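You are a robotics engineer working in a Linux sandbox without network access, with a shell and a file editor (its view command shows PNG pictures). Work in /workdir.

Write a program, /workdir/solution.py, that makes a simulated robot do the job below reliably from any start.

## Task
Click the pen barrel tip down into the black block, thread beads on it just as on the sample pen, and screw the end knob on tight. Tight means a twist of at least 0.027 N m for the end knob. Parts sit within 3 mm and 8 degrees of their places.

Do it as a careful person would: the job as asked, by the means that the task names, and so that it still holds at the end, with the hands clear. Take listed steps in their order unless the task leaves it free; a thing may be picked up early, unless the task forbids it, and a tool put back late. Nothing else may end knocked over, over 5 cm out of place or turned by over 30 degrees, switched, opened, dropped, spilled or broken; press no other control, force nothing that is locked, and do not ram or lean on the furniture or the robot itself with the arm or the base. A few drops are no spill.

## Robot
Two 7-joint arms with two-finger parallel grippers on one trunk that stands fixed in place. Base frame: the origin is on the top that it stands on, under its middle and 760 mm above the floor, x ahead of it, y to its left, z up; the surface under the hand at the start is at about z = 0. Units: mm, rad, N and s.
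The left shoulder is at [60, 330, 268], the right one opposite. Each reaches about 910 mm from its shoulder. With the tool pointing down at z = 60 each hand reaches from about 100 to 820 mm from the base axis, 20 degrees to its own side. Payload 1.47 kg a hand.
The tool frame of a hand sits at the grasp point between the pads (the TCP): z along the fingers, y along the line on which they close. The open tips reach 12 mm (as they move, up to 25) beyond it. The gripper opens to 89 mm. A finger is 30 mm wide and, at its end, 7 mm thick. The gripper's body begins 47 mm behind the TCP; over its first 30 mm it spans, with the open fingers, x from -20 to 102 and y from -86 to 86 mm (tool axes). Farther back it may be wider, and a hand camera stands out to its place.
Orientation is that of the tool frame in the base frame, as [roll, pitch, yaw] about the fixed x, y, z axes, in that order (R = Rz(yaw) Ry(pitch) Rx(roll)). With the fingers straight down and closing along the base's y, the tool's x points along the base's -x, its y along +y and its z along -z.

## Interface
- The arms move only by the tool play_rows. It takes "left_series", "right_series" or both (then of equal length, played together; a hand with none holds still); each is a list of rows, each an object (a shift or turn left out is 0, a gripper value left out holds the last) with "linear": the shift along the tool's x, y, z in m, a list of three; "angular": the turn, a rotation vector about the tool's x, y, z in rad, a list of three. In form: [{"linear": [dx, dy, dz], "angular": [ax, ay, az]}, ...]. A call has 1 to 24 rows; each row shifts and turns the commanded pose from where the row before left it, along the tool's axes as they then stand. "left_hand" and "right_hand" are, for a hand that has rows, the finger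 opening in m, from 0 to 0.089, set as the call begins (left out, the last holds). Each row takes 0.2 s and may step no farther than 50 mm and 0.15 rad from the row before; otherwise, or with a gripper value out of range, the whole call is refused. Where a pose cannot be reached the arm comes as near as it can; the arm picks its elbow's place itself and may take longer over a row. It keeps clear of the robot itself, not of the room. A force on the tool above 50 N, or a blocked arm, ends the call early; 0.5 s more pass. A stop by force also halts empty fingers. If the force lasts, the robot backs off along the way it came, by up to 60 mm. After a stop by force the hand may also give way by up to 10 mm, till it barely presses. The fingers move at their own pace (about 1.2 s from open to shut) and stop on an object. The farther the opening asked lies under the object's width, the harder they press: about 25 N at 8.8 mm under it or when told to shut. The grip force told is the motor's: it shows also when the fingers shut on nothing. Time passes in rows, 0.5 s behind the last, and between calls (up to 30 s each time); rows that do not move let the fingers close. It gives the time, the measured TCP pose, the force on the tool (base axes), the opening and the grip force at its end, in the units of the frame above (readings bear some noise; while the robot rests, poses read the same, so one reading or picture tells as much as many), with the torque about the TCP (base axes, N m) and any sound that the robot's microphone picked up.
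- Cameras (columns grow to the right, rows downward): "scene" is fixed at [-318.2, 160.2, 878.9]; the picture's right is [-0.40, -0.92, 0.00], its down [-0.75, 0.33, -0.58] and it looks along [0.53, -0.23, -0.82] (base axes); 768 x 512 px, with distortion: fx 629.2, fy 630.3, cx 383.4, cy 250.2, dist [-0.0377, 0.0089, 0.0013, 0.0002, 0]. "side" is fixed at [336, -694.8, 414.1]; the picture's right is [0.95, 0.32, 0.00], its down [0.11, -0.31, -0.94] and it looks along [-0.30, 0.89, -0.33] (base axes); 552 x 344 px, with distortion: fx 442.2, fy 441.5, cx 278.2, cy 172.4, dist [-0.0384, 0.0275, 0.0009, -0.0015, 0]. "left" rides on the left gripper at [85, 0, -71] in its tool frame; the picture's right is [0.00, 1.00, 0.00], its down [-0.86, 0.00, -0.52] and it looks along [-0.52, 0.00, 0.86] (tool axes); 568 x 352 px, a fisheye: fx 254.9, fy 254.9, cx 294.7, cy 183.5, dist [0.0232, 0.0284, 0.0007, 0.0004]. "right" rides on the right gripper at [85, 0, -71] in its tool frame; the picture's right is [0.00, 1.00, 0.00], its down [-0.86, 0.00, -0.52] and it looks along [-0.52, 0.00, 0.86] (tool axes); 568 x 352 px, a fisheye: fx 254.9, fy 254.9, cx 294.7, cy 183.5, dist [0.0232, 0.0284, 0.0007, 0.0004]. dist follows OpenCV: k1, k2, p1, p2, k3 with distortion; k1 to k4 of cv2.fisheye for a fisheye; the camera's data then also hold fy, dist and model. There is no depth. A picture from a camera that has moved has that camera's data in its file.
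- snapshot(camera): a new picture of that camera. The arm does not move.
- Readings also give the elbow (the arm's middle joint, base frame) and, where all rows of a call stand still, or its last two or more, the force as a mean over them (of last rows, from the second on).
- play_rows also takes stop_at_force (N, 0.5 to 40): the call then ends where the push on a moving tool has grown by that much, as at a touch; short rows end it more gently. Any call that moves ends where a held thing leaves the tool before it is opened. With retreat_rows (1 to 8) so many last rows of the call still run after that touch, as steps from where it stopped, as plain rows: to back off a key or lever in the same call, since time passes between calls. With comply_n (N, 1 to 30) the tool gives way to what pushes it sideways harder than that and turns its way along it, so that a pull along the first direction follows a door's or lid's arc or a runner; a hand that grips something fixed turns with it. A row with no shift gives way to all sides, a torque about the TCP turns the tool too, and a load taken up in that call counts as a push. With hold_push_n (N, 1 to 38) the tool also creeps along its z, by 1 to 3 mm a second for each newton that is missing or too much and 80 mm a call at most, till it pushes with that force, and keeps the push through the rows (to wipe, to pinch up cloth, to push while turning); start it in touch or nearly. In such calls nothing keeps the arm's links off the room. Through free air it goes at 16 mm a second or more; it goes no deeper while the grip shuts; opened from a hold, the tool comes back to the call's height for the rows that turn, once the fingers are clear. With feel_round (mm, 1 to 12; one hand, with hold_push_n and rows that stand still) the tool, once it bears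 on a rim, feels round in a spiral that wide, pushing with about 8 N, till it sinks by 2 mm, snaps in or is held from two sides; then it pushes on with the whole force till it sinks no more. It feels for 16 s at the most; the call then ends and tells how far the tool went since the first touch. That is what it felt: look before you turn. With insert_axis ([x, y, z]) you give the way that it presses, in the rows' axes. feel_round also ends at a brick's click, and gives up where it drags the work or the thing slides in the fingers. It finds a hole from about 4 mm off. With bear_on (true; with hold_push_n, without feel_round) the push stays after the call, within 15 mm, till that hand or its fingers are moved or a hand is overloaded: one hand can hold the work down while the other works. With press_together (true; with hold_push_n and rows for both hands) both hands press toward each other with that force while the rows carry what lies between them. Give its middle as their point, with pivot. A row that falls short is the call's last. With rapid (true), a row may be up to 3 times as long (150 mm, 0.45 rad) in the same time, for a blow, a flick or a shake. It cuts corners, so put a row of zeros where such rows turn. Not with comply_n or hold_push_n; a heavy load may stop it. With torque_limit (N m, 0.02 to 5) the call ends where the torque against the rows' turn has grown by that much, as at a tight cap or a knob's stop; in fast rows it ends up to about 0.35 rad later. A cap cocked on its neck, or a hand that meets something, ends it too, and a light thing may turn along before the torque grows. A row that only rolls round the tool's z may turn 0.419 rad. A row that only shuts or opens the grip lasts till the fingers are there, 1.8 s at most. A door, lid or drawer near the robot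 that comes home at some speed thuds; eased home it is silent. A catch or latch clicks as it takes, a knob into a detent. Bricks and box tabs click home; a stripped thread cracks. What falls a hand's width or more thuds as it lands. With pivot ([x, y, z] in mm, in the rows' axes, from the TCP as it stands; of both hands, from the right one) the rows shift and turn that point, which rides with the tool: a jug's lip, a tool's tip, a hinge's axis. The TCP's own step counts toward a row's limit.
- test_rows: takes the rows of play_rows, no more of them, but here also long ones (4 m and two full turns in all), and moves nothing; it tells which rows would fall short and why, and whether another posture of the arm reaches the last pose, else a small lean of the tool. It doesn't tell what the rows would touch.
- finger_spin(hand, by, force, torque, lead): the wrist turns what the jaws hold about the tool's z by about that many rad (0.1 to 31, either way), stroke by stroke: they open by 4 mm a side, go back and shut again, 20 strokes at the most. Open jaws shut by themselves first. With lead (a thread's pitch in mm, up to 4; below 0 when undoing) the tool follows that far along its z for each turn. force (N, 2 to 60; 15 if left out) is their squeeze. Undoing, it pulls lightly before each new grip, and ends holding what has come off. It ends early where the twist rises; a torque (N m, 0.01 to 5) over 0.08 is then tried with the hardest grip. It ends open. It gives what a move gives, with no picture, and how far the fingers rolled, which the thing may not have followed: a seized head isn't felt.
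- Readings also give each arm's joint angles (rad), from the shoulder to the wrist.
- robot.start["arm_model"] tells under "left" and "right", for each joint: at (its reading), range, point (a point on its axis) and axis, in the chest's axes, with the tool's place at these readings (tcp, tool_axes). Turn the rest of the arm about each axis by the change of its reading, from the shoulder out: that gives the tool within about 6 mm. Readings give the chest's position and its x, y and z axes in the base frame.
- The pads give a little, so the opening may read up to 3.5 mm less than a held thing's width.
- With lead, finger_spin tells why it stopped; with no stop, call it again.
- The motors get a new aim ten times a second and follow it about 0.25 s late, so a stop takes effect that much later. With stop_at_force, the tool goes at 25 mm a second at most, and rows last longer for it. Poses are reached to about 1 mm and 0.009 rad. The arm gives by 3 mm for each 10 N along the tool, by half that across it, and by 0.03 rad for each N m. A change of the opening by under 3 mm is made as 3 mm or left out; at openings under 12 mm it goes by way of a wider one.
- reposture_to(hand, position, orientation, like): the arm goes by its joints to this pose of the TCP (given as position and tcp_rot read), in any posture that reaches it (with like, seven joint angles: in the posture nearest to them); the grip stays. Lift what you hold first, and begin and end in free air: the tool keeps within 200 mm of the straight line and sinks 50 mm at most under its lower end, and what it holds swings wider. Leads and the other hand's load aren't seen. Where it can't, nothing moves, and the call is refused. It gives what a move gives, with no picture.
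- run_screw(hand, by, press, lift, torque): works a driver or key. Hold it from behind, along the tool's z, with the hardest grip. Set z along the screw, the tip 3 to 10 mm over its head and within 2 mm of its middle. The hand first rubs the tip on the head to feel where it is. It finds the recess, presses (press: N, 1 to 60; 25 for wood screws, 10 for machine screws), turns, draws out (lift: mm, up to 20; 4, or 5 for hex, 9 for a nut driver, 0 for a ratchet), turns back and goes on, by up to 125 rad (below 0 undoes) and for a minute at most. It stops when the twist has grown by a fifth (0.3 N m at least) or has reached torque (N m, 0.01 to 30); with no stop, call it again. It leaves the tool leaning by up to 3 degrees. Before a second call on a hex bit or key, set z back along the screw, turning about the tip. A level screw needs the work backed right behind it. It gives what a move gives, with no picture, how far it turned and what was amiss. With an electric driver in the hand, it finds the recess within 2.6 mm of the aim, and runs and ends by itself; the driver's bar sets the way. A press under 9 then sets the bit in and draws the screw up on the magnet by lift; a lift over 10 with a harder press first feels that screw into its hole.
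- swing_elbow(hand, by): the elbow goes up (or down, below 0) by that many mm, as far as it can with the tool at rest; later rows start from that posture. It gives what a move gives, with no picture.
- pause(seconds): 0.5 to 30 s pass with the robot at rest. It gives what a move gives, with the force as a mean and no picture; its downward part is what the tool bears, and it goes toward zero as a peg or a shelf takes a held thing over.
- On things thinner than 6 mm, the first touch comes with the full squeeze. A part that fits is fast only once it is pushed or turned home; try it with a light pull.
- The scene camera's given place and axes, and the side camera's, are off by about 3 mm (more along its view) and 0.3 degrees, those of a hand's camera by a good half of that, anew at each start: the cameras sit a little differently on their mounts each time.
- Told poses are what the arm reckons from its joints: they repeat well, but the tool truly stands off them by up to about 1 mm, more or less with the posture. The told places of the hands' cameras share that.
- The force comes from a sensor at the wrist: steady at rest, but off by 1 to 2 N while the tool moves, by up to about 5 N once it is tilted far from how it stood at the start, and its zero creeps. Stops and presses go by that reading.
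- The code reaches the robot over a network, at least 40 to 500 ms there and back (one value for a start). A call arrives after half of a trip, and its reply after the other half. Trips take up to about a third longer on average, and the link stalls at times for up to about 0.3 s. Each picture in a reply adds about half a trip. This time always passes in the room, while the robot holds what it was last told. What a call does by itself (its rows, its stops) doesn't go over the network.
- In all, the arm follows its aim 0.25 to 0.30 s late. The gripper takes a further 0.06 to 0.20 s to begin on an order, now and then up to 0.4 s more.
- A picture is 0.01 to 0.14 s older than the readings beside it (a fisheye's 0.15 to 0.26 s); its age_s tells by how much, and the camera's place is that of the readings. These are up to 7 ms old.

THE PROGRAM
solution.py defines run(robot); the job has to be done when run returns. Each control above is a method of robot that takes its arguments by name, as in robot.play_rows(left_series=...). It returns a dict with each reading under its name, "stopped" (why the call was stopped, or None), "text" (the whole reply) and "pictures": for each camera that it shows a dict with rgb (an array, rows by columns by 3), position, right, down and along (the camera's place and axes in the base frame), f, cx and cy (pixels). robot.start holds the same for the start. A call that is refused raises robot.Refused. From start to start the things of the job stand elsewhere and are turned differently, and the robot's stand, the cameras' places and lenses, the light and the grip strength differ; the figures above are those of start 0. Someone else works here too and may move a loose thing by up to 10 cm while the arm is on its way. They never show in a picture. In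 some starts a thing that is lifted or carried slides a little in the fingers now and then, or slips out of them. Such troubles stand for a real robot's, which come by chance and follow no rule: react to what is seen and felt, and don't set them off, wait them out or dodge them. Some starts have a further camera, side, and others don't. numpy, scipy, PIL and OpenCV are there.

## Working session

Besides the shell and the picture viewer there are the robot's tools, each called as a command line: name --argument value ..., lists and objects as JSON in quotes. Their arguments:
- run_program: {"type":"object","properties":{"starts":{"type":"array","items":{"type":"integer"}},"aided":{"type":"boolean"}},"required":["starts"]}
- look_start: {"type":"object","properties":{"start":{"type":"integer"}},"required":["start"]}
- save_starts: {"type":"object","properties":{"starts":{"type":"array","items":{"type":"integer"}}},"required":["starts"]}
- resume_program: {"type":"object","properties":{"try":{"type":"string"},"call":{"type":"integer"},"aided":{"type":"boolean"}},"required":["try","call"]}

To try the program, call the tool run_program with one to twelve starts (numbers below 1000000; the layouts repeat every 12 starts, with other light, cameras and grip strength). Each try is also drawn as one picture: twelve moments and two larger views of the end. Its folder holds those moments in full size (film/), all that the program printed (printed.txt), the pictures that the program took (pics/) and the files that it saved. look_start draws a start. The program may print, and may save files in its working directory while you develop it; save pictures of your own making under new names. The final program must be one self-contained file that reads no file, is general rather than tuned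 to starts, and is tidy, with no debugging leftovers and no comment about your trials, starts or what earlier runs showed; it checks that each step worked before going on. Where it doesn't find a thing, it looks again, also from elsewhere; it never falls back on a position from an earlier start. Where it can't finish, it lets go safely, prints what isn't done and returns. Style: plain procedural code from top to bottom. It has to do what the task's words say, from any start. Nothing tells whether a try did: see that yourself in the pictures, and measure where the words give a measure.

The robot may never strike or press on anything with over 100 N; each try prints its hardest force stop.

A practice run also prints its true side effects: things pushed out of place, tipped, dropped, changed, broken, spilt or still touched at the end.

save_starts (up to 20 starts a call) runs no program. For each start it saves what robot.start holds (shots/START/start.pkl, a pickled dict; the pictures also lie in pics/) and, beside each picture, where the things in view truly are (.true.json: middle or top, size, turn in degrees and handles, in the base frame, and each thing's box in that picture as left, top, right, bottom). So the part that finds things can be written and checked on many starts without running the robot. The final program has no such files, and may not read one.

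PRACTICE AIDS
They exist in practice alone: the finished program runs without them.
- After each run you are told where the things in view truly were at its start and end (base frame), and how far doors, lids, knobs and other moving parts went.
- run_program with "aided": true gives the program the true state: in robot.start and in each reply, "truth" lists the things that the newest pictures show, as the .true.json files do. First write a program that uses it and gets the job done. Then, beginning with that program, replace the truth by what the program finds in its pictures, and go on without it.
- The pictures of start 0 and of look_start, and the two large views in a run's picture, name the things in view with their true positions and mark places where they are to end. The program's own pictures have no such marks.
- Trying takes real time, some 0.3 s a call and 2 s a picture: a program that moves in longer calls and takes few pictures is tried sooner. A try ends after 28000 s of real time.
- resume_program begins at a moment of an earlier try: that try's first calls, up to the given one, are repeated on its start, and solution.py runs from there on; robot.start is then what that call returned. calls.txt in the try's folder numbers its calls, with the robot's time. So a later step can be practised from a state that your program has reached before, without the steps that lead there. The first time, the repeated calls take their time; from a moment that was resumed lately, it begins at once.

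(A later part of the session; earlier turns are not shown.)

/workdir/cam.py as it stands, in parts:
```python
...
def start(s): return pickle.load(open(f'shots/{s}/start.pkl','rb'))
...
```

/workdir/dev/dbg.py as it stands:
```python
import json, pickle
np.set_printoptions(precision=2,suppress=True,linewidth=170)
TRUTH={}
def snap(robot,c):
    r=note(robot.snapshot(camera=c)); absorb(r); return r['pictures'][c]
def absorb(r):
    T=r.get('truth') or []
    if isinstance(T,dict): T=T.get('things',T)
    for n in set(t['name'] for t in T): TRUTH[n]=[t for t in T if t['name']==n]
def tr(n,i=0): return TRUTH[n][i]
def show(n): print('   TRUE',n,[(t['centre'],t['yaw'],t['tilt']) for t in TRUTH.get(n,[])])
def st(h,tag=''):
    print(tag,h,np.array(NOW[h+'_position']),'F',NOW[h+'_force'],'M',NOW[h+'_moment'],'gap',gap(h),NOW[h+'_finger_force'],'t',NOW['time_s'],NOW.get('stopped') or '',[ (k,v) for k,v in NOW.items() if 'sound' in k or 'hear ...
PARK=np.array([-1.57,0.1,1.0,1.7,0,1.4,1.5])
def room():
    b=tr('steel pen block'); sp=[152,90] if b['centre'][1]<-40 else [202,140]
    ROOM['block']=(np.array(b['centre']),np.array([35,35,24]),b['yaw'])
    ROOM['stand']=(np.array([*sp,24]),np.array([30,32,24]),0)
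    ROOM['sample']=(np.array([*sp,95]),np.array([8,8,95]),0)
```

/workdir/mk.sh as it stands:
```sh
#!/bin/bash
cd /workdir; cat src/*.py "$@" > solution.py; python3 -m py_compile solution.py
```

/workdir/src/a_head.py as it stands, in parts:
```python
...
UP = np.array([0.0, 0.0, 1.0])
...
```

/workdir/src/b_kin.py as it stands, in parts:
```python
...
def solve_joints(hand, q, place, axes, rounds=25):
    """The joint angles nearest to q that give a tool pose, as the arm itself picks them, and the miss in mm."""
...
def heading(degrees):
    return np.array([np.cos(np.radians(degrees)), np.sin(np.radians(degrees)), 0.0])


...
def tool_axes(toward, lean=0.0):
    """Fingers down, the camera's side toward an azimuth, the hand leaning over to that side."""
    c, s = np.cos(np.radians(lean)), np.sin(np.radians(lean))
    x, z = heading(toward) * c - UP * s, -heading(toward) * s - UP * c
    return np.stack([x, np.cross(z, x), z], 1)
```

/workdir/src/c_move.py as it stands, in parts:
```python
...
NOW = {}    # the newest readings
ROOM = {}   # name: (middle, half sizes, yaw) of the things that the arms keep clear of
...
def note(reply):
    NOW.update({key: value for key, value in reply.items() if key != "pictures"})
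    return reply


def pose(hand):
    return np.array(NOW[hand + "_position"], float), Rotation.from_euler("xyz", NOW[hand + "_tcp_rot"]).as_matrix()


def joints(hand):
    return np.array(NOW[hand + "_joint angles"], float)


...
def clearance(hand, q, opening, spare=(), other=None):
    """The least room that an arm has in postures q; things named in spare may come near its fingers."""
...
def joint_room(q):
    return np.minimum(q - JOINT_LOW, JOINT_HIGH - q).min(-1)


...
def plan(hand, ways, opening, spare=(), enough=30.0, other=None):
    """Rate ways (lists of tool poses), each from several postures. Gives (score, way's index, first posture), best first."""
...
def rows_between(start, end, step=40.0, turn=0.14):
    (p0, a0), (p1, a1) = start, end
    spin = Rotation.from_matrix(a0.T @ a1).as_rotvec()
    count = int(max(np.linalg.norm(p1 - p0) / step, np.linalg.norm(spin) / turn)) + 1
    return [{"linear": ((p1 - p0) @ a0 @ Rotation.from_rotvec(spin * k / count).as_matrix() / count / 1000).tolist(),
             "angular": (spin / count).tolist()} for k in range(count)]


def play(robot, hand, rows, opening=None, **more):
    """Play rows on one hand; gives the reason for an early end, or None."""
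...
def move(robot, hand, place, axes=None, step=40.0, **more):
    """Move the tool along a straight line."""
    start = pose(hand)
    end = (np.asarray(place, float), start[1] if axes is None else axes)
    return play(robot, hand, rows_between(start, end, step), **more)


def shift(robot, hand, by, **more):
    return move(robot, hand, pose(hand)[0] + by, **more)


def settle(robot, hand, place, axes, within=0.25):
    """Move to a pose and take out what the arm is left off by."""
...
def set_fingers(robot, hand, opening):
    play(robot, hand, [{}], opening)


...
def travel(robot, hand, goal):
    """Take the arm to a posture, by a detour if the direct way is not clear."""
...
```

View /workdir/v/a.png

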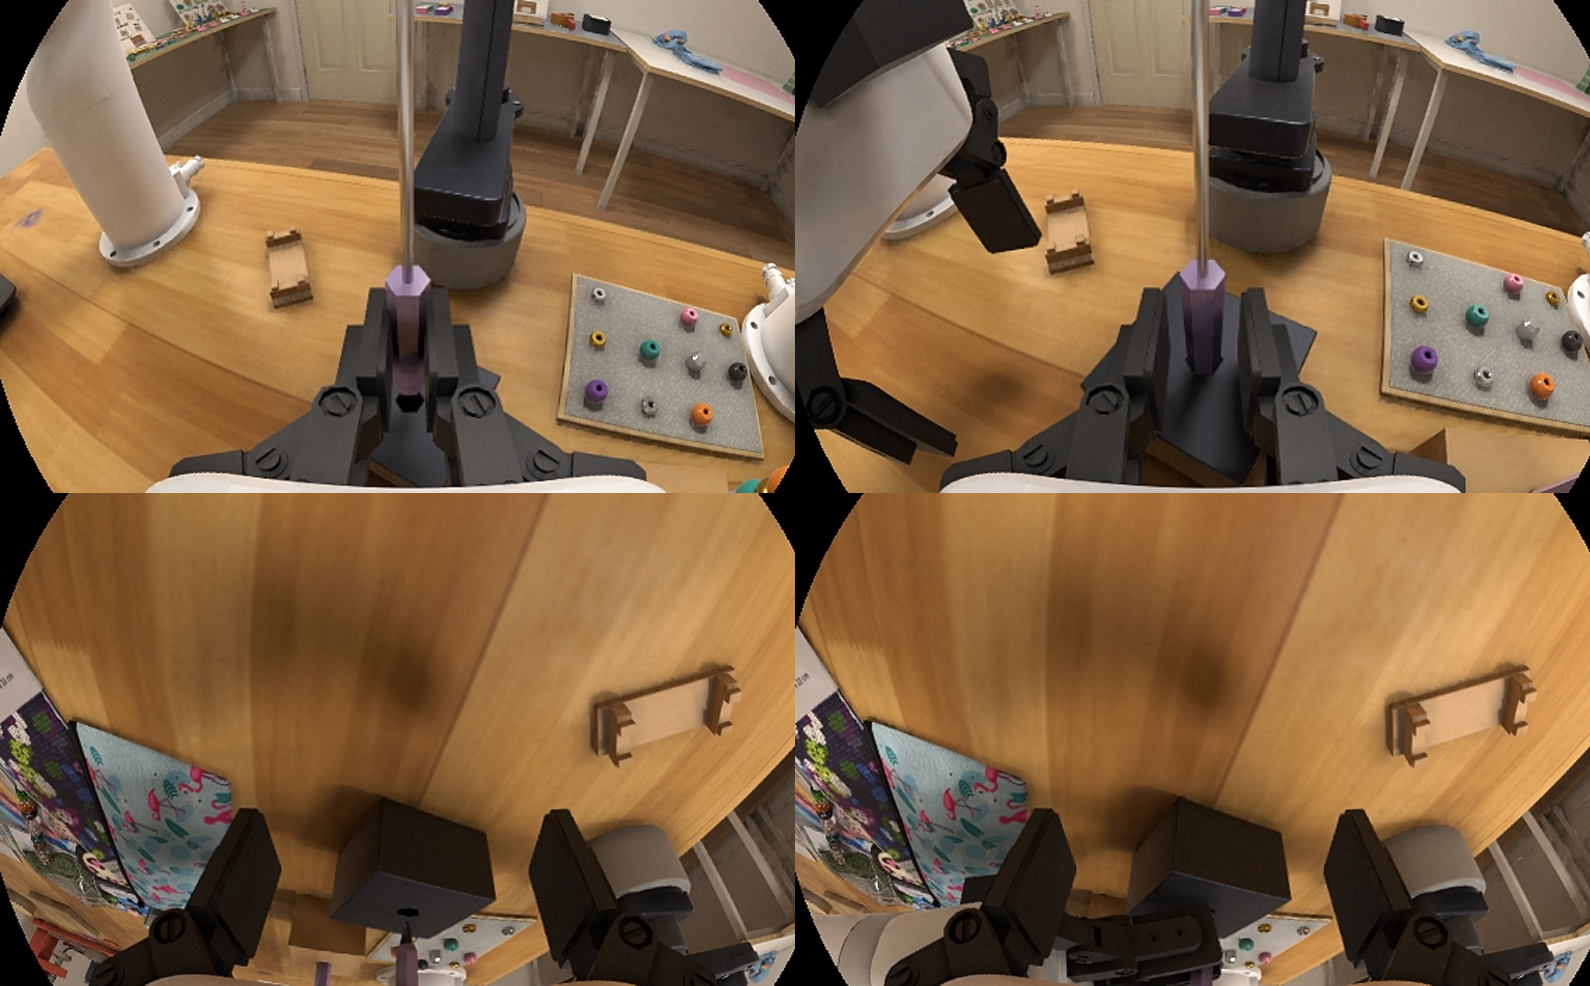

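```bash
cd /workdir; cat > dev/e6.py <<'E'
def barrel(robot):
    b=tr('steel pen block'); bar=tr('pen barrel')
    play(robot,'left',[{}],25)
    print(travel(robot,'right',PARK))
    az=(bar['yaw']+360)%360-180; g=np.array(bar['centre'])-25*heading(az); g[2]=19.5
    A=tool_axes(az,15);p=g-18*A[:,2]
    r=plan('left',[[(p+UP*240,A),(p,A)]],25);print(r[0])
    print(travel(robot,'left',r[0][2]));
    snap(robot,'left')
    move(robot,'left',p+UP*110,A); snap(robot,'left')
    move(robot,'left',p+UP*50,A); snap(robot,'left')
    bar=tr('pen barrel');az=(bar['yaw']+360)%360-180; g=np.array(bar['centre'])-25*heading(az); g[2]=19.5
    A=tool_axes(az,15);p=g-18*A[:,2]
    settle(robot,'left',p+UP*15,A)
    print(move(robot,'left',p,A,stop_at_force=4))
    set_fingers(robot,'left',0);st('left');snap(robot,'left');show('pen barrel')
    print(shift(robot,'left',UP*240));st('left');snap(robot,'left');show('pen barrel')
    a=b['yaw']+120; a=a+60*np.round((175-a)/60)
    A=tool_axes(a,-75);p=np.r_[b['centre'][:2],48+60.5]-18*A[:,2]
    r=plan('left',[[(p+UP*200,A),(p-UP*38,A)]],12,spare=('block',));print(r[0])
    print(travel(robot,'left',r[0][2]));st('left');snap(robot,'left');show('pen barrel')
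    move(robot,'left',p+UP*30,A);snap(robot,'left');b=tr('steel pen block');show('steel pen block');show('pen barrel')
    p=np.r_[b['centre'][:2],48+60.5]-18*A[:,2]
    settle(robot,'left',p+UP*5,A);st('left');snap(robot,'left');show('pen barrel')
    f0=np.array(NOW['left_force']);NOW.pop('heard',None)
    for k in range(22):
        f=np.array(NOW['left_force'])-f0
        stp=shift(robot,'left',np.r_[f[:2],0]*0.15-UP*(3 if k else 10))
        if stp or f[2]>20 or 'heard' in NOW: break
    st('left','in');NOW.pop('heard',None)
    set_fingers(robot,'left',30);snap(robot,'left');show('pen barrel')
    shift(robot,'left',-heading(a)*70)
    return a
def run(robot):
    note(robot.start); absorb(robot.start); room()
    a=barrel(robot); room()
    pen=np.r_[tr('pen barrel')['centre'][:2],180.5]
    ROOM['pen']=(np.r_[pen[:2],90],np.array([8,8,91]),0)
    a=185
    B=tool_axes(a,-88); q=pen-135*heading(a)+UP*8-85*B[:,0]+71*B[:,2]
    shift(robot,'left',UP*170)
    # shoulder turned outward so that the mat is free
    g=np.array([[-1.2,b2,r3,2.0,j5,1.8,-2.] for b2 in (0.1,0.4) for r3 in (1.5,2.2) for j5 in (0,1)])
    g,miss=solve_joints('left',g,q+UP*130,B,60); print(g,miss,clearance('left',g,30))
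    k=np.argmin(g[:,0]+miss+10*(joint_room(g)<0.2)); print(travel(robot,'left',g[k])); move(robot,'left',q,B); st('left'); print(joints('left'))
    snap(robot,'left')
    play(robot,'right',[{}],23)
    beads={'teal':0,'gold':1,'orange':2,'silver':3,'black':4,'silver2':5,'pink':6,'gold2':7,'purple':8}
    T=robot.start['truth']; B9=[t for t in T if t['name'] in('round bead','spacer bead')]
    for name,i in beads.items():
        x=B9[i]; h=5.7 if x['name']=='round bead' else 3.0
        for lean in (0,12,20,30,40):
            azs=np.arange(-105,181,15);ways=[]
            d=0 if lean==0 else (4 if h>4 else 1.5)*(1-lean/60)
            for z in azs:
                A=tool_axes(z,lean);p=np.r_[x['centre'][:2],6.3]+d*heading(z)-25*A[:,2]-A[:,0]*(15 if lean else 5)
                ways.append([(p+UP*250,A),(p,A)])
            r=plan('right',ways,22)
            if r and r[0][0]>19:break
        (p1,A),(p,_)=ways[r[0][1]]
        print('BEAD',name,lean,azs[r[0][1]],r[0][0],r[0][2])
        print(travel(robot,'right',r[0][2]))
        print(robot.test_rows(right_series=rows_between((p1,A),(p,A)))['text'][:150])
        move(robot,'right',p+UP*22,A);snap(robot,'right')
        settle(robot,'right',p+UP*16,A); move(robot,'right',p+UP*3,A)
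        print(move(robot,'right',p-UP*3,A,stop_at_force=2));st('right','touch');print('   dz',pose('right')[0]-p)
        shift(robot,'right',UP*0.5);st('right')
        set_fingers(robot,'right',0);st('right','shut');snap(robot,'right')
        c=np.r_[x['centre'][:2],6+h]; held=(c-pose('right')[0])@pose('right')[1]; print('   held',held)
        print(shift(robot,'right',UP*250)); snap(robot,'right')
        A=tool_axes(5,lean);p=pen+UP*(h+4)-A@held
        r=plan('right',[[(p+UP*60,A),(p-UP*20,A)]],14,spare=('pen',));print(r[0])
        print(travel(robot,'right',r[0][2]))
        settle(robot,'right',p,A);st('right','over');snap(robot,'right');snap(robot,'left')
        print('   TRUE',[(t['centre'],t['tilt']) for t in TRUTH[x['name']] if t['centre'][2]>183],'want',pen+UP*(h+4));show('pen barrel')
        stp=move(robot,'right',p-UP*(2*h+4+3),A,stop_at_force=3);st('right','down')
        snap(robot,'right');snap(robot,'left')
        if stp:
            note(robot.play_rows(right_series=[{}]*3,hold_push_n=3,feel_round=3,insert_axis=(A.T@-UP).tolist()));print(NOW['text'][-300:]);st('right');snap(robot,'left')
        set_fingers(robot,'right',23);st('right','open');NOW.pop('heard',None)
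        shift(robot,'right',UP*80);snap(robot,'left');show(x['name'])
    x=tr('end knob');ways=[]
    for z in azs:
        A=tool_axes(z,0);p=np.r_[x['centre'][:2],9]-25*A[:,2];ways.append([(p+UP*250,A),(p,A)])
    r=plan('right',ways,22);(p1,A),(p,_)=ways[r[0][1]];print(r[0],travel(robot,'right',r[0][2]))
    move(robot,'right',p+UP*22,A);snap(robot,'right');settle(robot,'right',p,A);set_fingers(robot,'right',0);st('right','shut');snap(robot,'right')
    shift(robot,'right',UP*250)
    A=tool_axes(5,0);p=pen+UP*(4+3)-25*A[:,2]
    r=plan('right',[[(p+UP*60,A),(p-UP*10,A)]],14,spare=('pen',));print(r[0],travel(robot,'right',r[0][2]))
    settle(robot,'right',p,A);st('right','over');snap(robot,'right');snap(robot,'left');show('end knob');show('pen barrel')
    stp=move(robot,'right',p-UP*12,A,stop_at_force=3);st('right','down');snap(robot,'left');show('end knob')
E
./mk.sh dev/dbg.py dev/e6.py
```

```text
(no output)
```

run_program --starts '[0]' --aided true

```text
start 0: the program ran to its end; ended at 504 s after 367 calls; force stops 0; side effects: bp barrel is still touched; picture: runs/008_start0/film.png
truly, at the start (base frame, mm): steel pen block middle [164.0, 2.0, 24.0], turned -104.0 degrees; round bead middle [79.0, 159.0, 12.0], turned -94.0 degrees; spacer bead middle [42.0, 246.0, 9.0], turned -94.0 degrees; round bead middle [125.0, 198.0, 12.0], turned -94.0 degrees; spacer bead middle [33.0, 121.0, 9.0], turned -94.0 degrees; round bead middle [85.0, 243.0, 12.0], turned -94.0 degrees; spacer bead middle [122.0, 156.0, 9.0], turned -94.0 degrees; round bead middle [39.0, 204.0, 12.0], turned -94.0 degrees; spacer bead middle [76.0, 118.0, 9.0], turned -94.0 degrees; round bead middle [118.0, 114.0, 12.0], turned -94.0 degrees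; pen barrel middle [93.0, -114.0, 20.0], turned -144.0 degrees; end knob middle [82.0, 201.0, 13.0], turned -94.0 degrees; beaded pen middle [481.0, 70.0, 13.0], turned -108.0 degrees; mesh gift bag middle [499.0, 43.0, 1.0], turned -90.0 degrees; rainbow slider bag middle [550.0, 50.0, 7.0], turned -90.0 degrees; satin pouch middle [461.0, 30.0, 2.0], turned -90.0 degrees
truly, at the end (base frame, mm): steel pen block middle [164.0, 2.0, 24.0], turned -104.0 degrees; round bead middle [164.0, 2.0, 103.0], turned -44.0 degrees; spacer bead middle [42.0, 246.0, 9.0], turned -94.0 degrees; round bead middle [125.0, 198.0, 12.0], turned -94.0 degrees; spacer bead middle [163.0, 2.0, 112.0], turned -72.0 degrees; round bead middle [85.0, 243.0, 12.0], turned -94.0 degrees; spacer bead middle [59.0, 167.0, 9.0], turned -89.0 degrees; round bead middle [39.0, 204.0, 12.0], turned -94.0 degrees; spacer bead middle [163.0, 2.0, 117.0], turned 108.0 degrees; round bead middle [164.0, 3.0, 125.0], turned 108.0 degrees; pen barrel middle [164.0, 2.0, 95.0], turned -162.0 degrees; end knob middle [82.0, 201.0, 13.0], turned -94.0 degrees; sample pen middle [202.0, 140.0, 100.0], turned -90.0 degrees; flamingo pencil pouch flap middle [340.0, 72.0, 13.0], turned to -0.0 degrees (shut 0.0, open 40.0); sample stand middle [203.0, 140.0, 24.0], turned -90.0 degrees; gem painting kit middle [417.0, 11.0, 10.0], turned -90.0 degrees
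truly, parts that move: flamingo pencil pouch zip slider slides from 0 (shut) to 209 (open) mm: 0 at the start, 0 to 0 on the way, 0 at the end; flamingo pencil pouch flap turns from 0 (shut) to 40 (open) degrees: -0 at the start, -0 to -0 on the way, -0 at the end; mesh zip pouch zip slider slides from 0 (shut) to 181 (open) mm: 0 at the start, 0 to 0 on the way, 0 at the end; mesh zip pouch flap turns from 0 (shut) to 40 (open) degrees: -0 at the start, -0 to -0 on the way, -0 at the end
0.4, 0.1] M [-0.06, -0.04, 0.02] gap 23.3 0.1 t 430.0  []
   TRUE spacer bead [([42.0, 246.0, 9.0], -94.0, 0), ([163.0, 3.0, 112.0], -72.0, 0), ([59.0, 167.0, 9.0], -89.0, 0), ([163.0, 3.0, 117.0], 107.0, 0)]
BEAD purple 0 165 21.688045748354376 [-0.8   0.16  2.28  2.   -0.13  1.25 -1.34]
None
every row is in reach
stopped in row 1 (right hand): the force on the tool changed by as much as was asked; the commanded pose now lies on the row's line, as far along as the tool got
touch right [122.8 113.2  31.1] F [0.0, 0.0, 1.0] M [0.01, 0.02, 0.02] gap 23.3 0.1 t 447.6 stopped in row 1 (right hand): the force on the tool changed by as much as was asked; the commanded pose now lies on the row's line, as far along as the tool got []
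   dz [-0.03  0.49 -0.2 ]
 right [122.8 113.2  31.1] F [-0.2, 0.1, 0.7] M [0.0, 0.02, 0.02] gap 23.3 0.0 t 448.9  []
shut right [122.9 113.2  31.2] F [0.1, 0.1, 0.8] M [-0.02, 0.0, 0.01] gap 15.5 24.8 t 450.6  []
   held [ 4.9  -0.42 19.51]
None
(np.float64(29.51155449100368), np.int64(0), array([-0.93,  0.64,  2.4 ,  2.33, -0.43,  1.34,  1.59]))
None
over right [159.3   1.5 209.9] F [0.0, 0.3, 0.1] M [-0.04, 0.0, 0.0] gap 15.5 24.6 t 463.8  []
   TRUE [([164.0, 2.0, 190.0], 0)] want [164.    3.  190.2]
   TRUE pen barrel [([164.0, 3.0, 96.0], -162.0, 0)]
down right [159.6   2.1 191. ] F [0.1, 0.1, 0.6] M [-0.02, 0.02, 0.01] gap 15.5 24.9 t 466.7  []
open right [159.7   2.1 191.1] F [0.0, 0.1, 0.6] M [-0.01, 0.0, 0.01] gap 22.9 0.2 t 469.4  []
   TRUE round bead [([164.0, 2.0, 103.0], -44.0, 0), ([125.0, 198.0, 12.0], -94.0, 0), ([85.0, 243.0, 12.0], -94.0, 0), ([39.0, 204.0, 12.0], -94.0, 0), ([164.0, 3.0, 125.0], 108.0, 0)]
(np.float64(-35.7986643377999), np.int64(15), array([ 0.53,  0.4 ,  1.21,  1.64, -0.38,  1.36, -0.3 ])) no way
shut right [ 91.9 177.3 274.1] F [0.1, 0.0, 0.5] M [0.0, 0.02, 0.01] gap 0.0 20.5 t 488.3  []
(np.float64(29.57969287415889), np.int64(0), array([-0.94,  0.63,  2.4 ,  2.31, -0.42,  1.35,  1.58])) None
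over right [163.7   2.8 212.4] F [-0.5, 0.4, 0.4] M [-0.07, -0.08, 0.01] gap 0.0 20.4 t 500.0  []
   TRUE end knob [([82.0, 201.0, 13.0], -94.0, 0)]
   TRUE pen barrel [([164.0, 2.0, 96.0], -162.0, 0)]
down right [163.7   3.1 205.1] F [0.1, 0.5, 0.7] M [-0.07, -0.02, 0.01] gap 0.0 20.2 t 502.8 stopped in row 1 (right hand): the force on the tool changed by as much as was asked; the commanded pose now lies on the row's line, as far along as the tool got []
   TRUE end knob [([82.0, 201.0, 13.0], -94.0, 0)]
```

```bash
cd /workdir; cat $(ls -d runs/*|tail -1)/printed.txt | grep -v '^None$' | sed 's/M \[[^]]*\]//; s/np.float64//g; s/np.int64//g' | cut -c1-190 | head -90
```

```text
((25.52258580078929), (0), array([ 1.4 , -0.17,  0.03,  2.13,  0.27,  1.07,  1.94]))
 left [  76.3 -126.5   36.8] F [0.3, 0.0, 0.2]  gap 12.9 24.7 t 30.2  []
   TRUE pen barrel [([93.0, -114.0, 20.0], -87.0, 90)]
 left [  76.8 -125.6  277.1] F [0.2, -0.2, -0.2]  gap 12.6 25.1 t 33.1  []
   TRUE pen barrel [([93.0, -113.0, 260.0], -90.0, 90)]
((22.25308127504122), (0), array([ 0.53,  0.02,  0.05,  2.15,  0.91,  1.95, -2.4 ]))
 left [181.2   6.5 313.2] F [-0.4, 0.1, 0.3]  gap 12.6 25.1 t 41.5  []
   TRUE pen barrel [([165.0, 2.0, 334.0], -164.0, 1)]
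   TRUE steel pen block [([164.0, 2.0, 24.0], -104.0, 0)]
   TRUE pen barrel [([164.0, 2.0, 164.0], -165.0, 0)]
 left [180.5   6.4 118.1] F [0.1, -0.1, 0.5]  gap 12.6 24.6 t 50.0  []
   TRUE pen barrel [([164.0, 2.0, 139.0], -165.0, 1)]
in left [180.    7.   74.6] F [0.0, -1.2, 10.7]  gap 12.6 24.7 t 65.9  [('heard', 'snap')]
   TRUE pen barrel [([164.0, 3.0, 95.0], -165.0, 0)]
[[-0.41  1.05  1.23  1.92  0.32  1.7  -2.04]
 [-0.34  0.91  1.12  1.91  0.41  1.75 -2.15]
 [-1.9  -0.72  2.3   1.79  0.98  2.45 -2.88]
 [-1.83 -0.78  2.2   1.78  1.01  2.51 -2.92]
 [-0.41  1.04  1.22  1.92  0.32  1.71 -2.05]
 [-0.33  0.89  1.09  1.91  0.43  1.76 -2.17]
 [-0.31  0.86  1.06  1.91  0.45  1.78 -2.2 ]
 [-0.24  0.79  0.97  1.9   0.5   1.81 -2.26]] [0. 0. 0. 0. 0. 0. 0. 0.] [18.42 51.44 51.44 51.44 19.77 51.44 51.44 51.44]
 left [231.2   8.  100.9] F [-0.2, -0.1, 0.6]  gap 30.0 0.1 t 78.3  []
[-0.28  1.25  1.02  1.85  0.13  1.61 -2.18]
BEAD teal 20 -45 19.863452127923022 [ 1.38 -0.12  0.04  2.08  0.34  0.99  2.05]
every row is in reach
stopped in row 1 (right hand): the force on the tool changed by as much as was asked; the commanded pose now lies on the row's line, as far along as the tool got
touch right [ 77.4 160.8  35.2] F [0.2, -0.3, 0.5]  gap 23.7 0.1 t 99.8 stopped in row 1 (right hand): the force on the tool changed by as much as was asked; the commanded pose now lies on t
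   dz [ 0.44 -0.24  0.28]
 right [ 77.3 160.8  35.2] F [0.3, -0.3, 0.3]  gap 23.7 0.0 t 100.9  []
shut right [ 77.4 160.9  35.4] F [0.1, 0.3, 0.4]  gap 15.9 24.8 t 102.5  []
   held [10.39  0.2  21.45]
((6.842969758997534), (0), array([ 1.75, -0.37, -0.58,  2.22,  0.12,  1.39,  1.1 ]))
over right [161.4   2.7 214.1] F [-0.2, 0.3, -0.3]  gap 15.9 24.3 t 113.3  []
   TRUE [([163.0, 3.0, 191.0], 1)] want [164.    3.  190.2]
   TRUE pen barrel [([164.0, 3.0, 95.0], -165.0, 0)]
down right [161.7   3.  195.8] F [0.3, 0.6, -0.1]  gap 15.9 25.2 t 116.1  []
open right [161.6   3.1 195.9] F [0.3, 0.6, 0.0]  gap 22.9 0.0 t 118.8  []
   TRUE round bead [([163.0, 3.0, 103.0], -47.0, 0), ([125.0, 198.0, 12.0], -94.0, 0), ([85.0, 243.0, 12.0], -94.0, 0), ([39.0, 204.0, 12.0], -94.0, 0), ([118.0, 114.0, 12.0], -94.0, 0)]
BEAD gold 40 180 -28.502017704088356 [ 1.3   0.62  0.88  1.32 -1.06  1.8  -1.01]
no way
right hand would fall short: row 1, 2, 3, 4, 5, 6, 7 (row 1: the arm would meet the other arm; short by 34.0 mm and 0.0 rad; no clear posture reaches 
touch right [ 39.  176.5 298.6] F [-0.7, -0.7, 0.4]  gap 22.9 0.0 t 136.7  []
   dz [  2.08 -69.5  263.51]
 right [ 38.9 176.5 298.6] F [-0.7, -0.7, 0.3]  gap 22.9 0.1 t 137.9  []
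shut right [ 38.9 176.5 298.6] F [-0.9, -0.5, 0.3]  gap 0.0 19.2 t 139.5  []
   held [202.21 -73.64 205.9 ]
((29.32435231549963), (0), array([-0.89,  0.51,  2.19,  1.47,  0.32,  2.15,  1.47]))
over right [147.7 -72.2 475.4] F [0.2, 0.9, -0.1]  gap 0.0 19.8 t 153.4  []
   TRUE [] want [164.    3.  187.5]
   TRUE pen barrel [([164.0, 2.0, 95.0], -165.0, 0)]
down right [147.9 -72.8 462.4] F [0.8, -0.1, -1.0]  gap 0.0 20.2 t 156.0  []
open right [147.8 -72.7 462.5] F [0.3, 0.4, -0.5]  gap 22.9 0.1 t 158.9  []
   TRUE spacer bead [([42.0, 246.0, 9.0], -94.0, 0), ([33.0, 121.0, 9.0], -94.0, 0), ([122.0, 156.0, 9.0], -94.0, 0), ([76.0, 117.0, 9.0], -94.0, 0)]
BEAD orange 40 -105 -4.8154493769687425 [ 2.17 -0.27 -0.71  2.37 -0.75  0.36 -2.42]
no way
right hand would fall short: row 1, 2, 3, 4, 5, 6, 7 (row 1: the arm would meet the other arm; short by 30.0 mm and 0.0 rad; another posture of the ar
touch right [152.4 181.  313.2] F [-0.7, -0.9, -0.2]  gap 22.9 0.1 t 181.9  []
   dz [ 28.93 -11.29 278.11]
 right [152.4 180.9 314.1] F [-0.9, -0.9, -0.2]  gap 22.9 0.0 t 183.1  []
shut right [152.4 181.  314.1] F [-0.9, -0.8, -0.1]  gap 0.0 20.5 t 184.7  []
   held [181.57 -10.03 243.76]
((29.154695115897702), (0), array([0.14, 0.19, 0.83, 1.02, 0.58, 2.37, 1.25]))
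over right [181.8  -5.2 494. ] F [0.4, 0.6, -0.3]  gap 0.0 20.5 t 199.9  []
   TRUE [] want [164.    3.  190.2]
   TRUE pen barrel [([164.0, 2.0, 95.0], -165.0, 0)]
down right [182.8  -5.7 474.6] F [0.0, 0.4, -0.2]  gap 0.0 20.9 t 202.8  []
open right [182.7  -5.5 474.6] F [0.4, 0.4, 0.1]  gap 22.9 0.0 t 205.5  []
   TRUE round bead [([163.0, 3.0, 103.0], -47.0, 0), ([125.0, 198.0, 12.0], -94.0, 0), ([85.0, 243.0, 12.0], -94.0, 0), ([39.0, 204.0, 12.0], -94.0, 0), ([118.0, 114.0, 12.0], -94.0, 0)]
BEAD silver 0 -30 28.665146955035734 [ 0.88 -0.11  0.72  1.97  0.07  1.25  2.1 ]
every row is in reach
stopped in row 1 (right hand): the force on the tool changed by as much as was asked; the commanded pose now lies on the row's line, as far along as the tool got
touch right [ 28.6 123.4  31.6] F [0.6, -0.9, 1.3]  gap 22.9 0.0 t 220.9 stopped in row 1 (right hand): the force on the tool changed by as much as was asked; the commanded pose now lies on 
   dz [-0.07 -0.1   0.3 ]
 right [ 28.6 123.4  31.6] F [0.8, -0.8, 1.0]  gap 22.9 0.1 t 222.1  []
shut right [ 28.6 123.4  31.7] F [0.6, -0.2, 0.7]  gap 11.8 25.1 t 223.8  []
   held [ 4.94 -0.14 22.71]
((29.512053774183364), (0), array([-0.93,  0.64,  2.4 ,  2.32, -0.43,  1.34,  1.59]))
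over right [158.5   2.2 209.6] F [0.2, -0.2, 0.2]  gap 11.8 25.5 t 239.3  []
   TRUE [([164.0, 3.0, 187.0], 0)] want [164.    3.  187.5]
   TRUE pen barrel [([164.0, 2.0, 95.0], -165.0, 0)]
down right [159.8   2.2 197.2] F [0.0, 0.0, 0.4]  gap 11.8 24.6 t 242.0  []
open right [159.7   2.2 197.4] F [0.3, -0.1, 0.5]  gap 23.3 0.1 t 244.7  []
   TRUE spacer bead [([42.0, 246.0, 9.0], -94.0, 0), ([164.0, 2.0, 112.0], -75.0, 0), ([122.0, 156.0, 9.0], -94.0, 0), ([76.0, 117.0, 9.0], -94.0, 0)]
BEAD black 40 -75 -37.91554481964522 [ 0.63 -0.1   0.86  2.2   0.73  0.42  2.23]
no way
every row is in reach
touch right [ 85.5 233.4  63.2] F [-0.7, -0.4, 0.1]  gap 23.3 0.1 t 262.4  []
   dz [-1.03 -3.89 28.11]
 right [ 85.5 233.4  63.2] F [-0.6, -0.4, 0.2]  gap 23.3 0.1 t 263.6  []
```

```bash
cd /workdir && ls && cat mk.sh && cat src/a_head.py src/b_kin.py
```

```text
__pycache__
cam.py
dev
mk.sh
mont.py
pics
runs
shots
solution.py
src
start0
v
#!/bin/bash
cd /workdir; cat src/*.py "$@" > solution.py; python3 -m py_compile solution.py
"""Assemble a beaded pen: seat the barrel in the block, thread the beads as on the sample, screw the knob on.

Lengths are in mm and in the base frame unless a name says otherwise; azimuths and leans are in degrees.
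"""
import cv2
import numpy as np
from scipy import ndimage
from scipy.optimize import least_squares, minimize
from scipy.spatial.transform import Rotation

UP = np.array([0.0, 0.0, 1.0])
OTHER = {"left": "right", "right": "left"}
SIDE = {"left": 1.0, "right": -1.0}


class Trouble(Exception):
    """A step cannot be done."""


# ---------------------------------------------------------------- arm geometry

# Joint places of the right arm stretched straight up, from its shoulder; the left arm is its mirror image.
JOINTS = np.array([[0, 0, 0], [0, 0, 0], [0, 0, 293], [52.5, 0, 293],
                   [-25, 0, 635.5], [-25, 0, 635.5], [-101, 0, 732.5]])
TCP_STRETCHED = np.array([-101, 0, 882.3])
JOINT_LOW = np.array([-3.054, -2.024, -3.054, -0.052, -3.054, -1.658, -3.054])
JOINT_HIGH = np.array([3.054, 2.059, 3.054, 3.159, 3.054, 3.106, 3.054])
TIP = 25.0  # how far the nearly shut fingers reach past the TCP

# Balls that cover the links: link, x, y, z, radius.
LINK_BALLS = np.array([
    [1, 0, 0, -110, 44], [1, 0, -10, -60, 45], [1, 0, -22, 0, 46],
    [2, 0, 25, 0, 47], [2, 0, 76, 0, 48], [2, 0, 78, 55, 48], [2, 0, 76, 108, 48], [2, 0, 38, 108, 47],
    [2, 0, 0, 108, 48], [2, 0, 0, 150, 47],
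    [3, 0, 0, 190, 47], [3, 12, 5, 240, 47], [3, 52.5, 15, 293, 46],
    [4, 52.5, -30, 293, 44], [4, 52.5, -72, 293, 42], [4, 25, -72, 335, 42], [4, -10, -68, 380, 42],
    [4, -25, -30, 400, 42], [4, -25, 0, 410, 42], [4, -25, 0, 450, 40],
    [5, -25, 0, 490, 40], [5, -25, -20, 525, 40], [5, -25, -55, 560, 36], [5, -25, -68, 600, 34],
    [5, -25, -62, 635.5, 38],
    [6, -25, -15, 635.5, 40], [6, -25, 12, 635.5, 38], [6, -63, 0, 630, 42], [6, -101, 0, 625, 40],
    [6, -65, 0, 665, 38], [6, -101, 0, 665, 39], [6, -101, 0, 700, 39]])
# Balls that cover the gripper and its camera, in the tool frame: x, y, z, radius.
HAND_BALLS = np.array(
    [[0, 0, -160, 39], [0, 47, -163, 10], [0, -47, -163, 10], [0, 16, -125, 37], [0, -16, -125, 37],
     [2, 20, -95, 33], [2, -20, -95, 33], [5, 26, -64, 28], [5, -26, -64, 28], [5, 0, -64, 27],
     [-40, 0, -88, 21], [-40, 0, -104, 21], [93, 0, -78, 21], [70, 0, -98, 10], [52, 0, -110, 10]], float)


def hand_balls(gap):
    """The gripper's balls with the fingers at this opening."""
    half = gap / 2
    back = 12 * (gap / 89) ** 2
    knuckle = 50 + 0.3 * gap
    one = [[0, knuckle, -42, 9], [0, half + 26, -25, 11], [0, half + 10, -25, 14]]
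    one += [[x, half + 7, z - back, 8] for x in (-8, 8) for z in (-4, 7)]
    one += [[x, half + 3.5, TIP - 4 - back, 4.5] for x in (-11, 0, 11)]
    one = np.array(one, float)
    return np.vstack([HAND_BALLS, one, one * [1, -1, 1, 1]])


def link_frames(hand, q):
    """Rotation and shift of each link against the stretched arm, for joint angles of shape (..., 7)."""
    q = np.asarray(q, float)
    rot = np.broadcast_to(np.eye(3), q.shape[:-1] + (3, 3))
    shift = np.broadcast_to([60, 330 * SIDE[hand], 268.0], q.shape[:-1] + (3,))
    rots, shifts = [rot], [shift]
    for i in range(7):
        c, s = np.cos(q[..., i]), np.sin(q[..., i])
        turn = np.zeros(rot.shape)
        if i % 2 == 0:
            s = -SIDE[hand] * s
            turn[..., 0, 0], turn[..., 0, 1], turn[..., 1, 0], turn[..., 1, 1], turn[..., 2, 2] = c, -s, s, c, 1
        else:
            turn[..., 0, 0], turn[..., 0, 2], turn[..., 2, 0], turn[..., 2, 2], turn[..., 1, 1] = c, s, -s, c, 1
        new = rot @ turn
        shift = shift + (rot - new) @ JOINTS[i]
        rot = new
        rots.append(rot)
        shifts.append(shift)
    return np.stack(rots, -3), np.stack(shifts, -2)


def tool_pose(hand, q):
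    rots, shifts = link_frames(hand, q)
    return rots[..., 7, :, :] @ TCP_STRETCHED + shifts[..., 7, :], rots[..., 7, :, :] * [-1, -1, 1]


def solve_joints(hand, q, place, axes, rounds=25):
    """The joint angles nearest to q that give a tool pose, as the arm itself picks them, and the miss in mm."""
    q = np.array(q, float)
    spin = np.array([[0, 0, -SIDE[hand]] if i % 2 == 0 else [0, 1, 0] for i in range(7)])
    for _ in range(rounds + 1):
        rots, shifts = link_frames(hand, q)
        at = rots[..., 7, :, :] @ TCP_STRETCHED + shifts[..., 7, :]
        twist = axes @ np.swapaxes(rots[..., 7, :, :] * [-1, -1, 1], -1, -2)
        turn = Rotation.from_matrix(twist.reshape(-1, 3, 3)).as_rotvec().reshape(at.shape)
        error = np.concatenate([(place - at) / 300, turn], -1)
        miss = 300 * np.linalg.norm(error, axis=-1)
        if miss.max() < 0.05:
            break
        axis = np.einsum("...jab,jb->...ja", rots[..., :7, :, :], spin)
        point = np.einsum("...jab,jb->...ja", rots[..., :7, :, :], JOINTS) + shifts[..., :7, :]
        columns = np.concatenate([np.cross(axis, at[..., None, :] - point) / 300, axis], -1)
        gram = np.swapaxes(columns, -1, -2) @ columns + 1e-4 * np.eye(6)
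        step = (columns @ np.linalg.solve(gram, error[..., None]))[..., 0]
        q += step / np.maximum(1, np.abs(step).max(-1, keepdims=True) / 0.3)
    return q, miss


def arm_balls(hand, q, gap, load=None):
    """Centres and radii of the balls of an arm, its gripper and what it holds."""
    rots, shifts = link_frames(hand, q)
    link = LINK_BALLS[:, 0].astype(int)
    local = LINK_BALLS[:, 1:4] * [1, -SIDE[hand], 1]
    arm = np.einsum("...nab,nb->...na", rots[..., link, :, :], local) + shifts[..., link, :]
    tool = hand_balls(gap) if load is None else np.vstack([hand_balls(gap), load])
    held = np.einsum("...ab,nb->...na", rots[..., 7, :, :], tool[:, :3] * [-1, -1, 1] + TCP_STRETCHED)
    return np.concatenate([arm, held + shifts[..., 7:, :]], -2), np.concatenate([LINK_BALLS[:, 4], tool[:, 3]])


def post_distance(points, at, radius, top):
    """Distance from points to an upright cylinder that stands on the table."""
    out = np.hypot(points[..., 0] - at[0], points[..., 1] - at[1]) - radius
    over = points[..., 2] - top
    return np.hypot(np.maximum(out, 0), np.maximum(over, 0)) + np.minimum(np.maximum(out, over), 0)


def box_distance(points, middle, half, yaw=0.0):
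    d = np.abs((points - middle) @ about_z(yaw)) - half
    return np.linalg.norm(np.maximum(d, 0), axis=-1) + np.minimum(d.max(-1), 0)


def trunk_distance(points):
    """Distance from points to the mast, with its plate and foot, and to the feet of the arms."""
    lean = np.array([-0.235, 0, 0.972])
    d = points - [0, 0, 112]
    pole = np.linalg.norm(d - np.maximum(d @ lean, 0)[..., None] * lean, axis=-1) - 22
    parts = [pole, box_distance(points, [-20, 0, 102], [92, 28, 11]), post_distance(points, (0, 0), 51, 52),
             post_distance(points, (0, 0), 42, 92)]
    for y in (330, -330):
        parts.append(post_distance(points, (60, y), np.interp(points[..., 2], [10, 155], [63, 45]), 155))
        parts.append(box_distance(points, [0, y, 25], [40, 30, 25]))
    return np.min(parts, 0)


def about_z(degrees):
    return Rotation.from_euler("z", degrees, degrees=True).as_matrix()


def heading(degrees):
    return np.array([np.cos(np.radians(degrees)), np.sin(np.radians(degrees)), 0.0])


def azimuth(v):
    return np.degrees(np.arctan2(v[1], v[0]))


def tool_axes(toward, lean=0.0):
    """Fingers down, the camera's side toward an azimuth, the hand leaning over to that side."""
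    c, s = np.cos(np.radians(lean)), np.sin(np.radians(lean))
    x, z = heading(toward) * c - UP * s, -heading(toward) * s - UP * c
    return np.stack([x, np.cross(z, x), z], 1)
```

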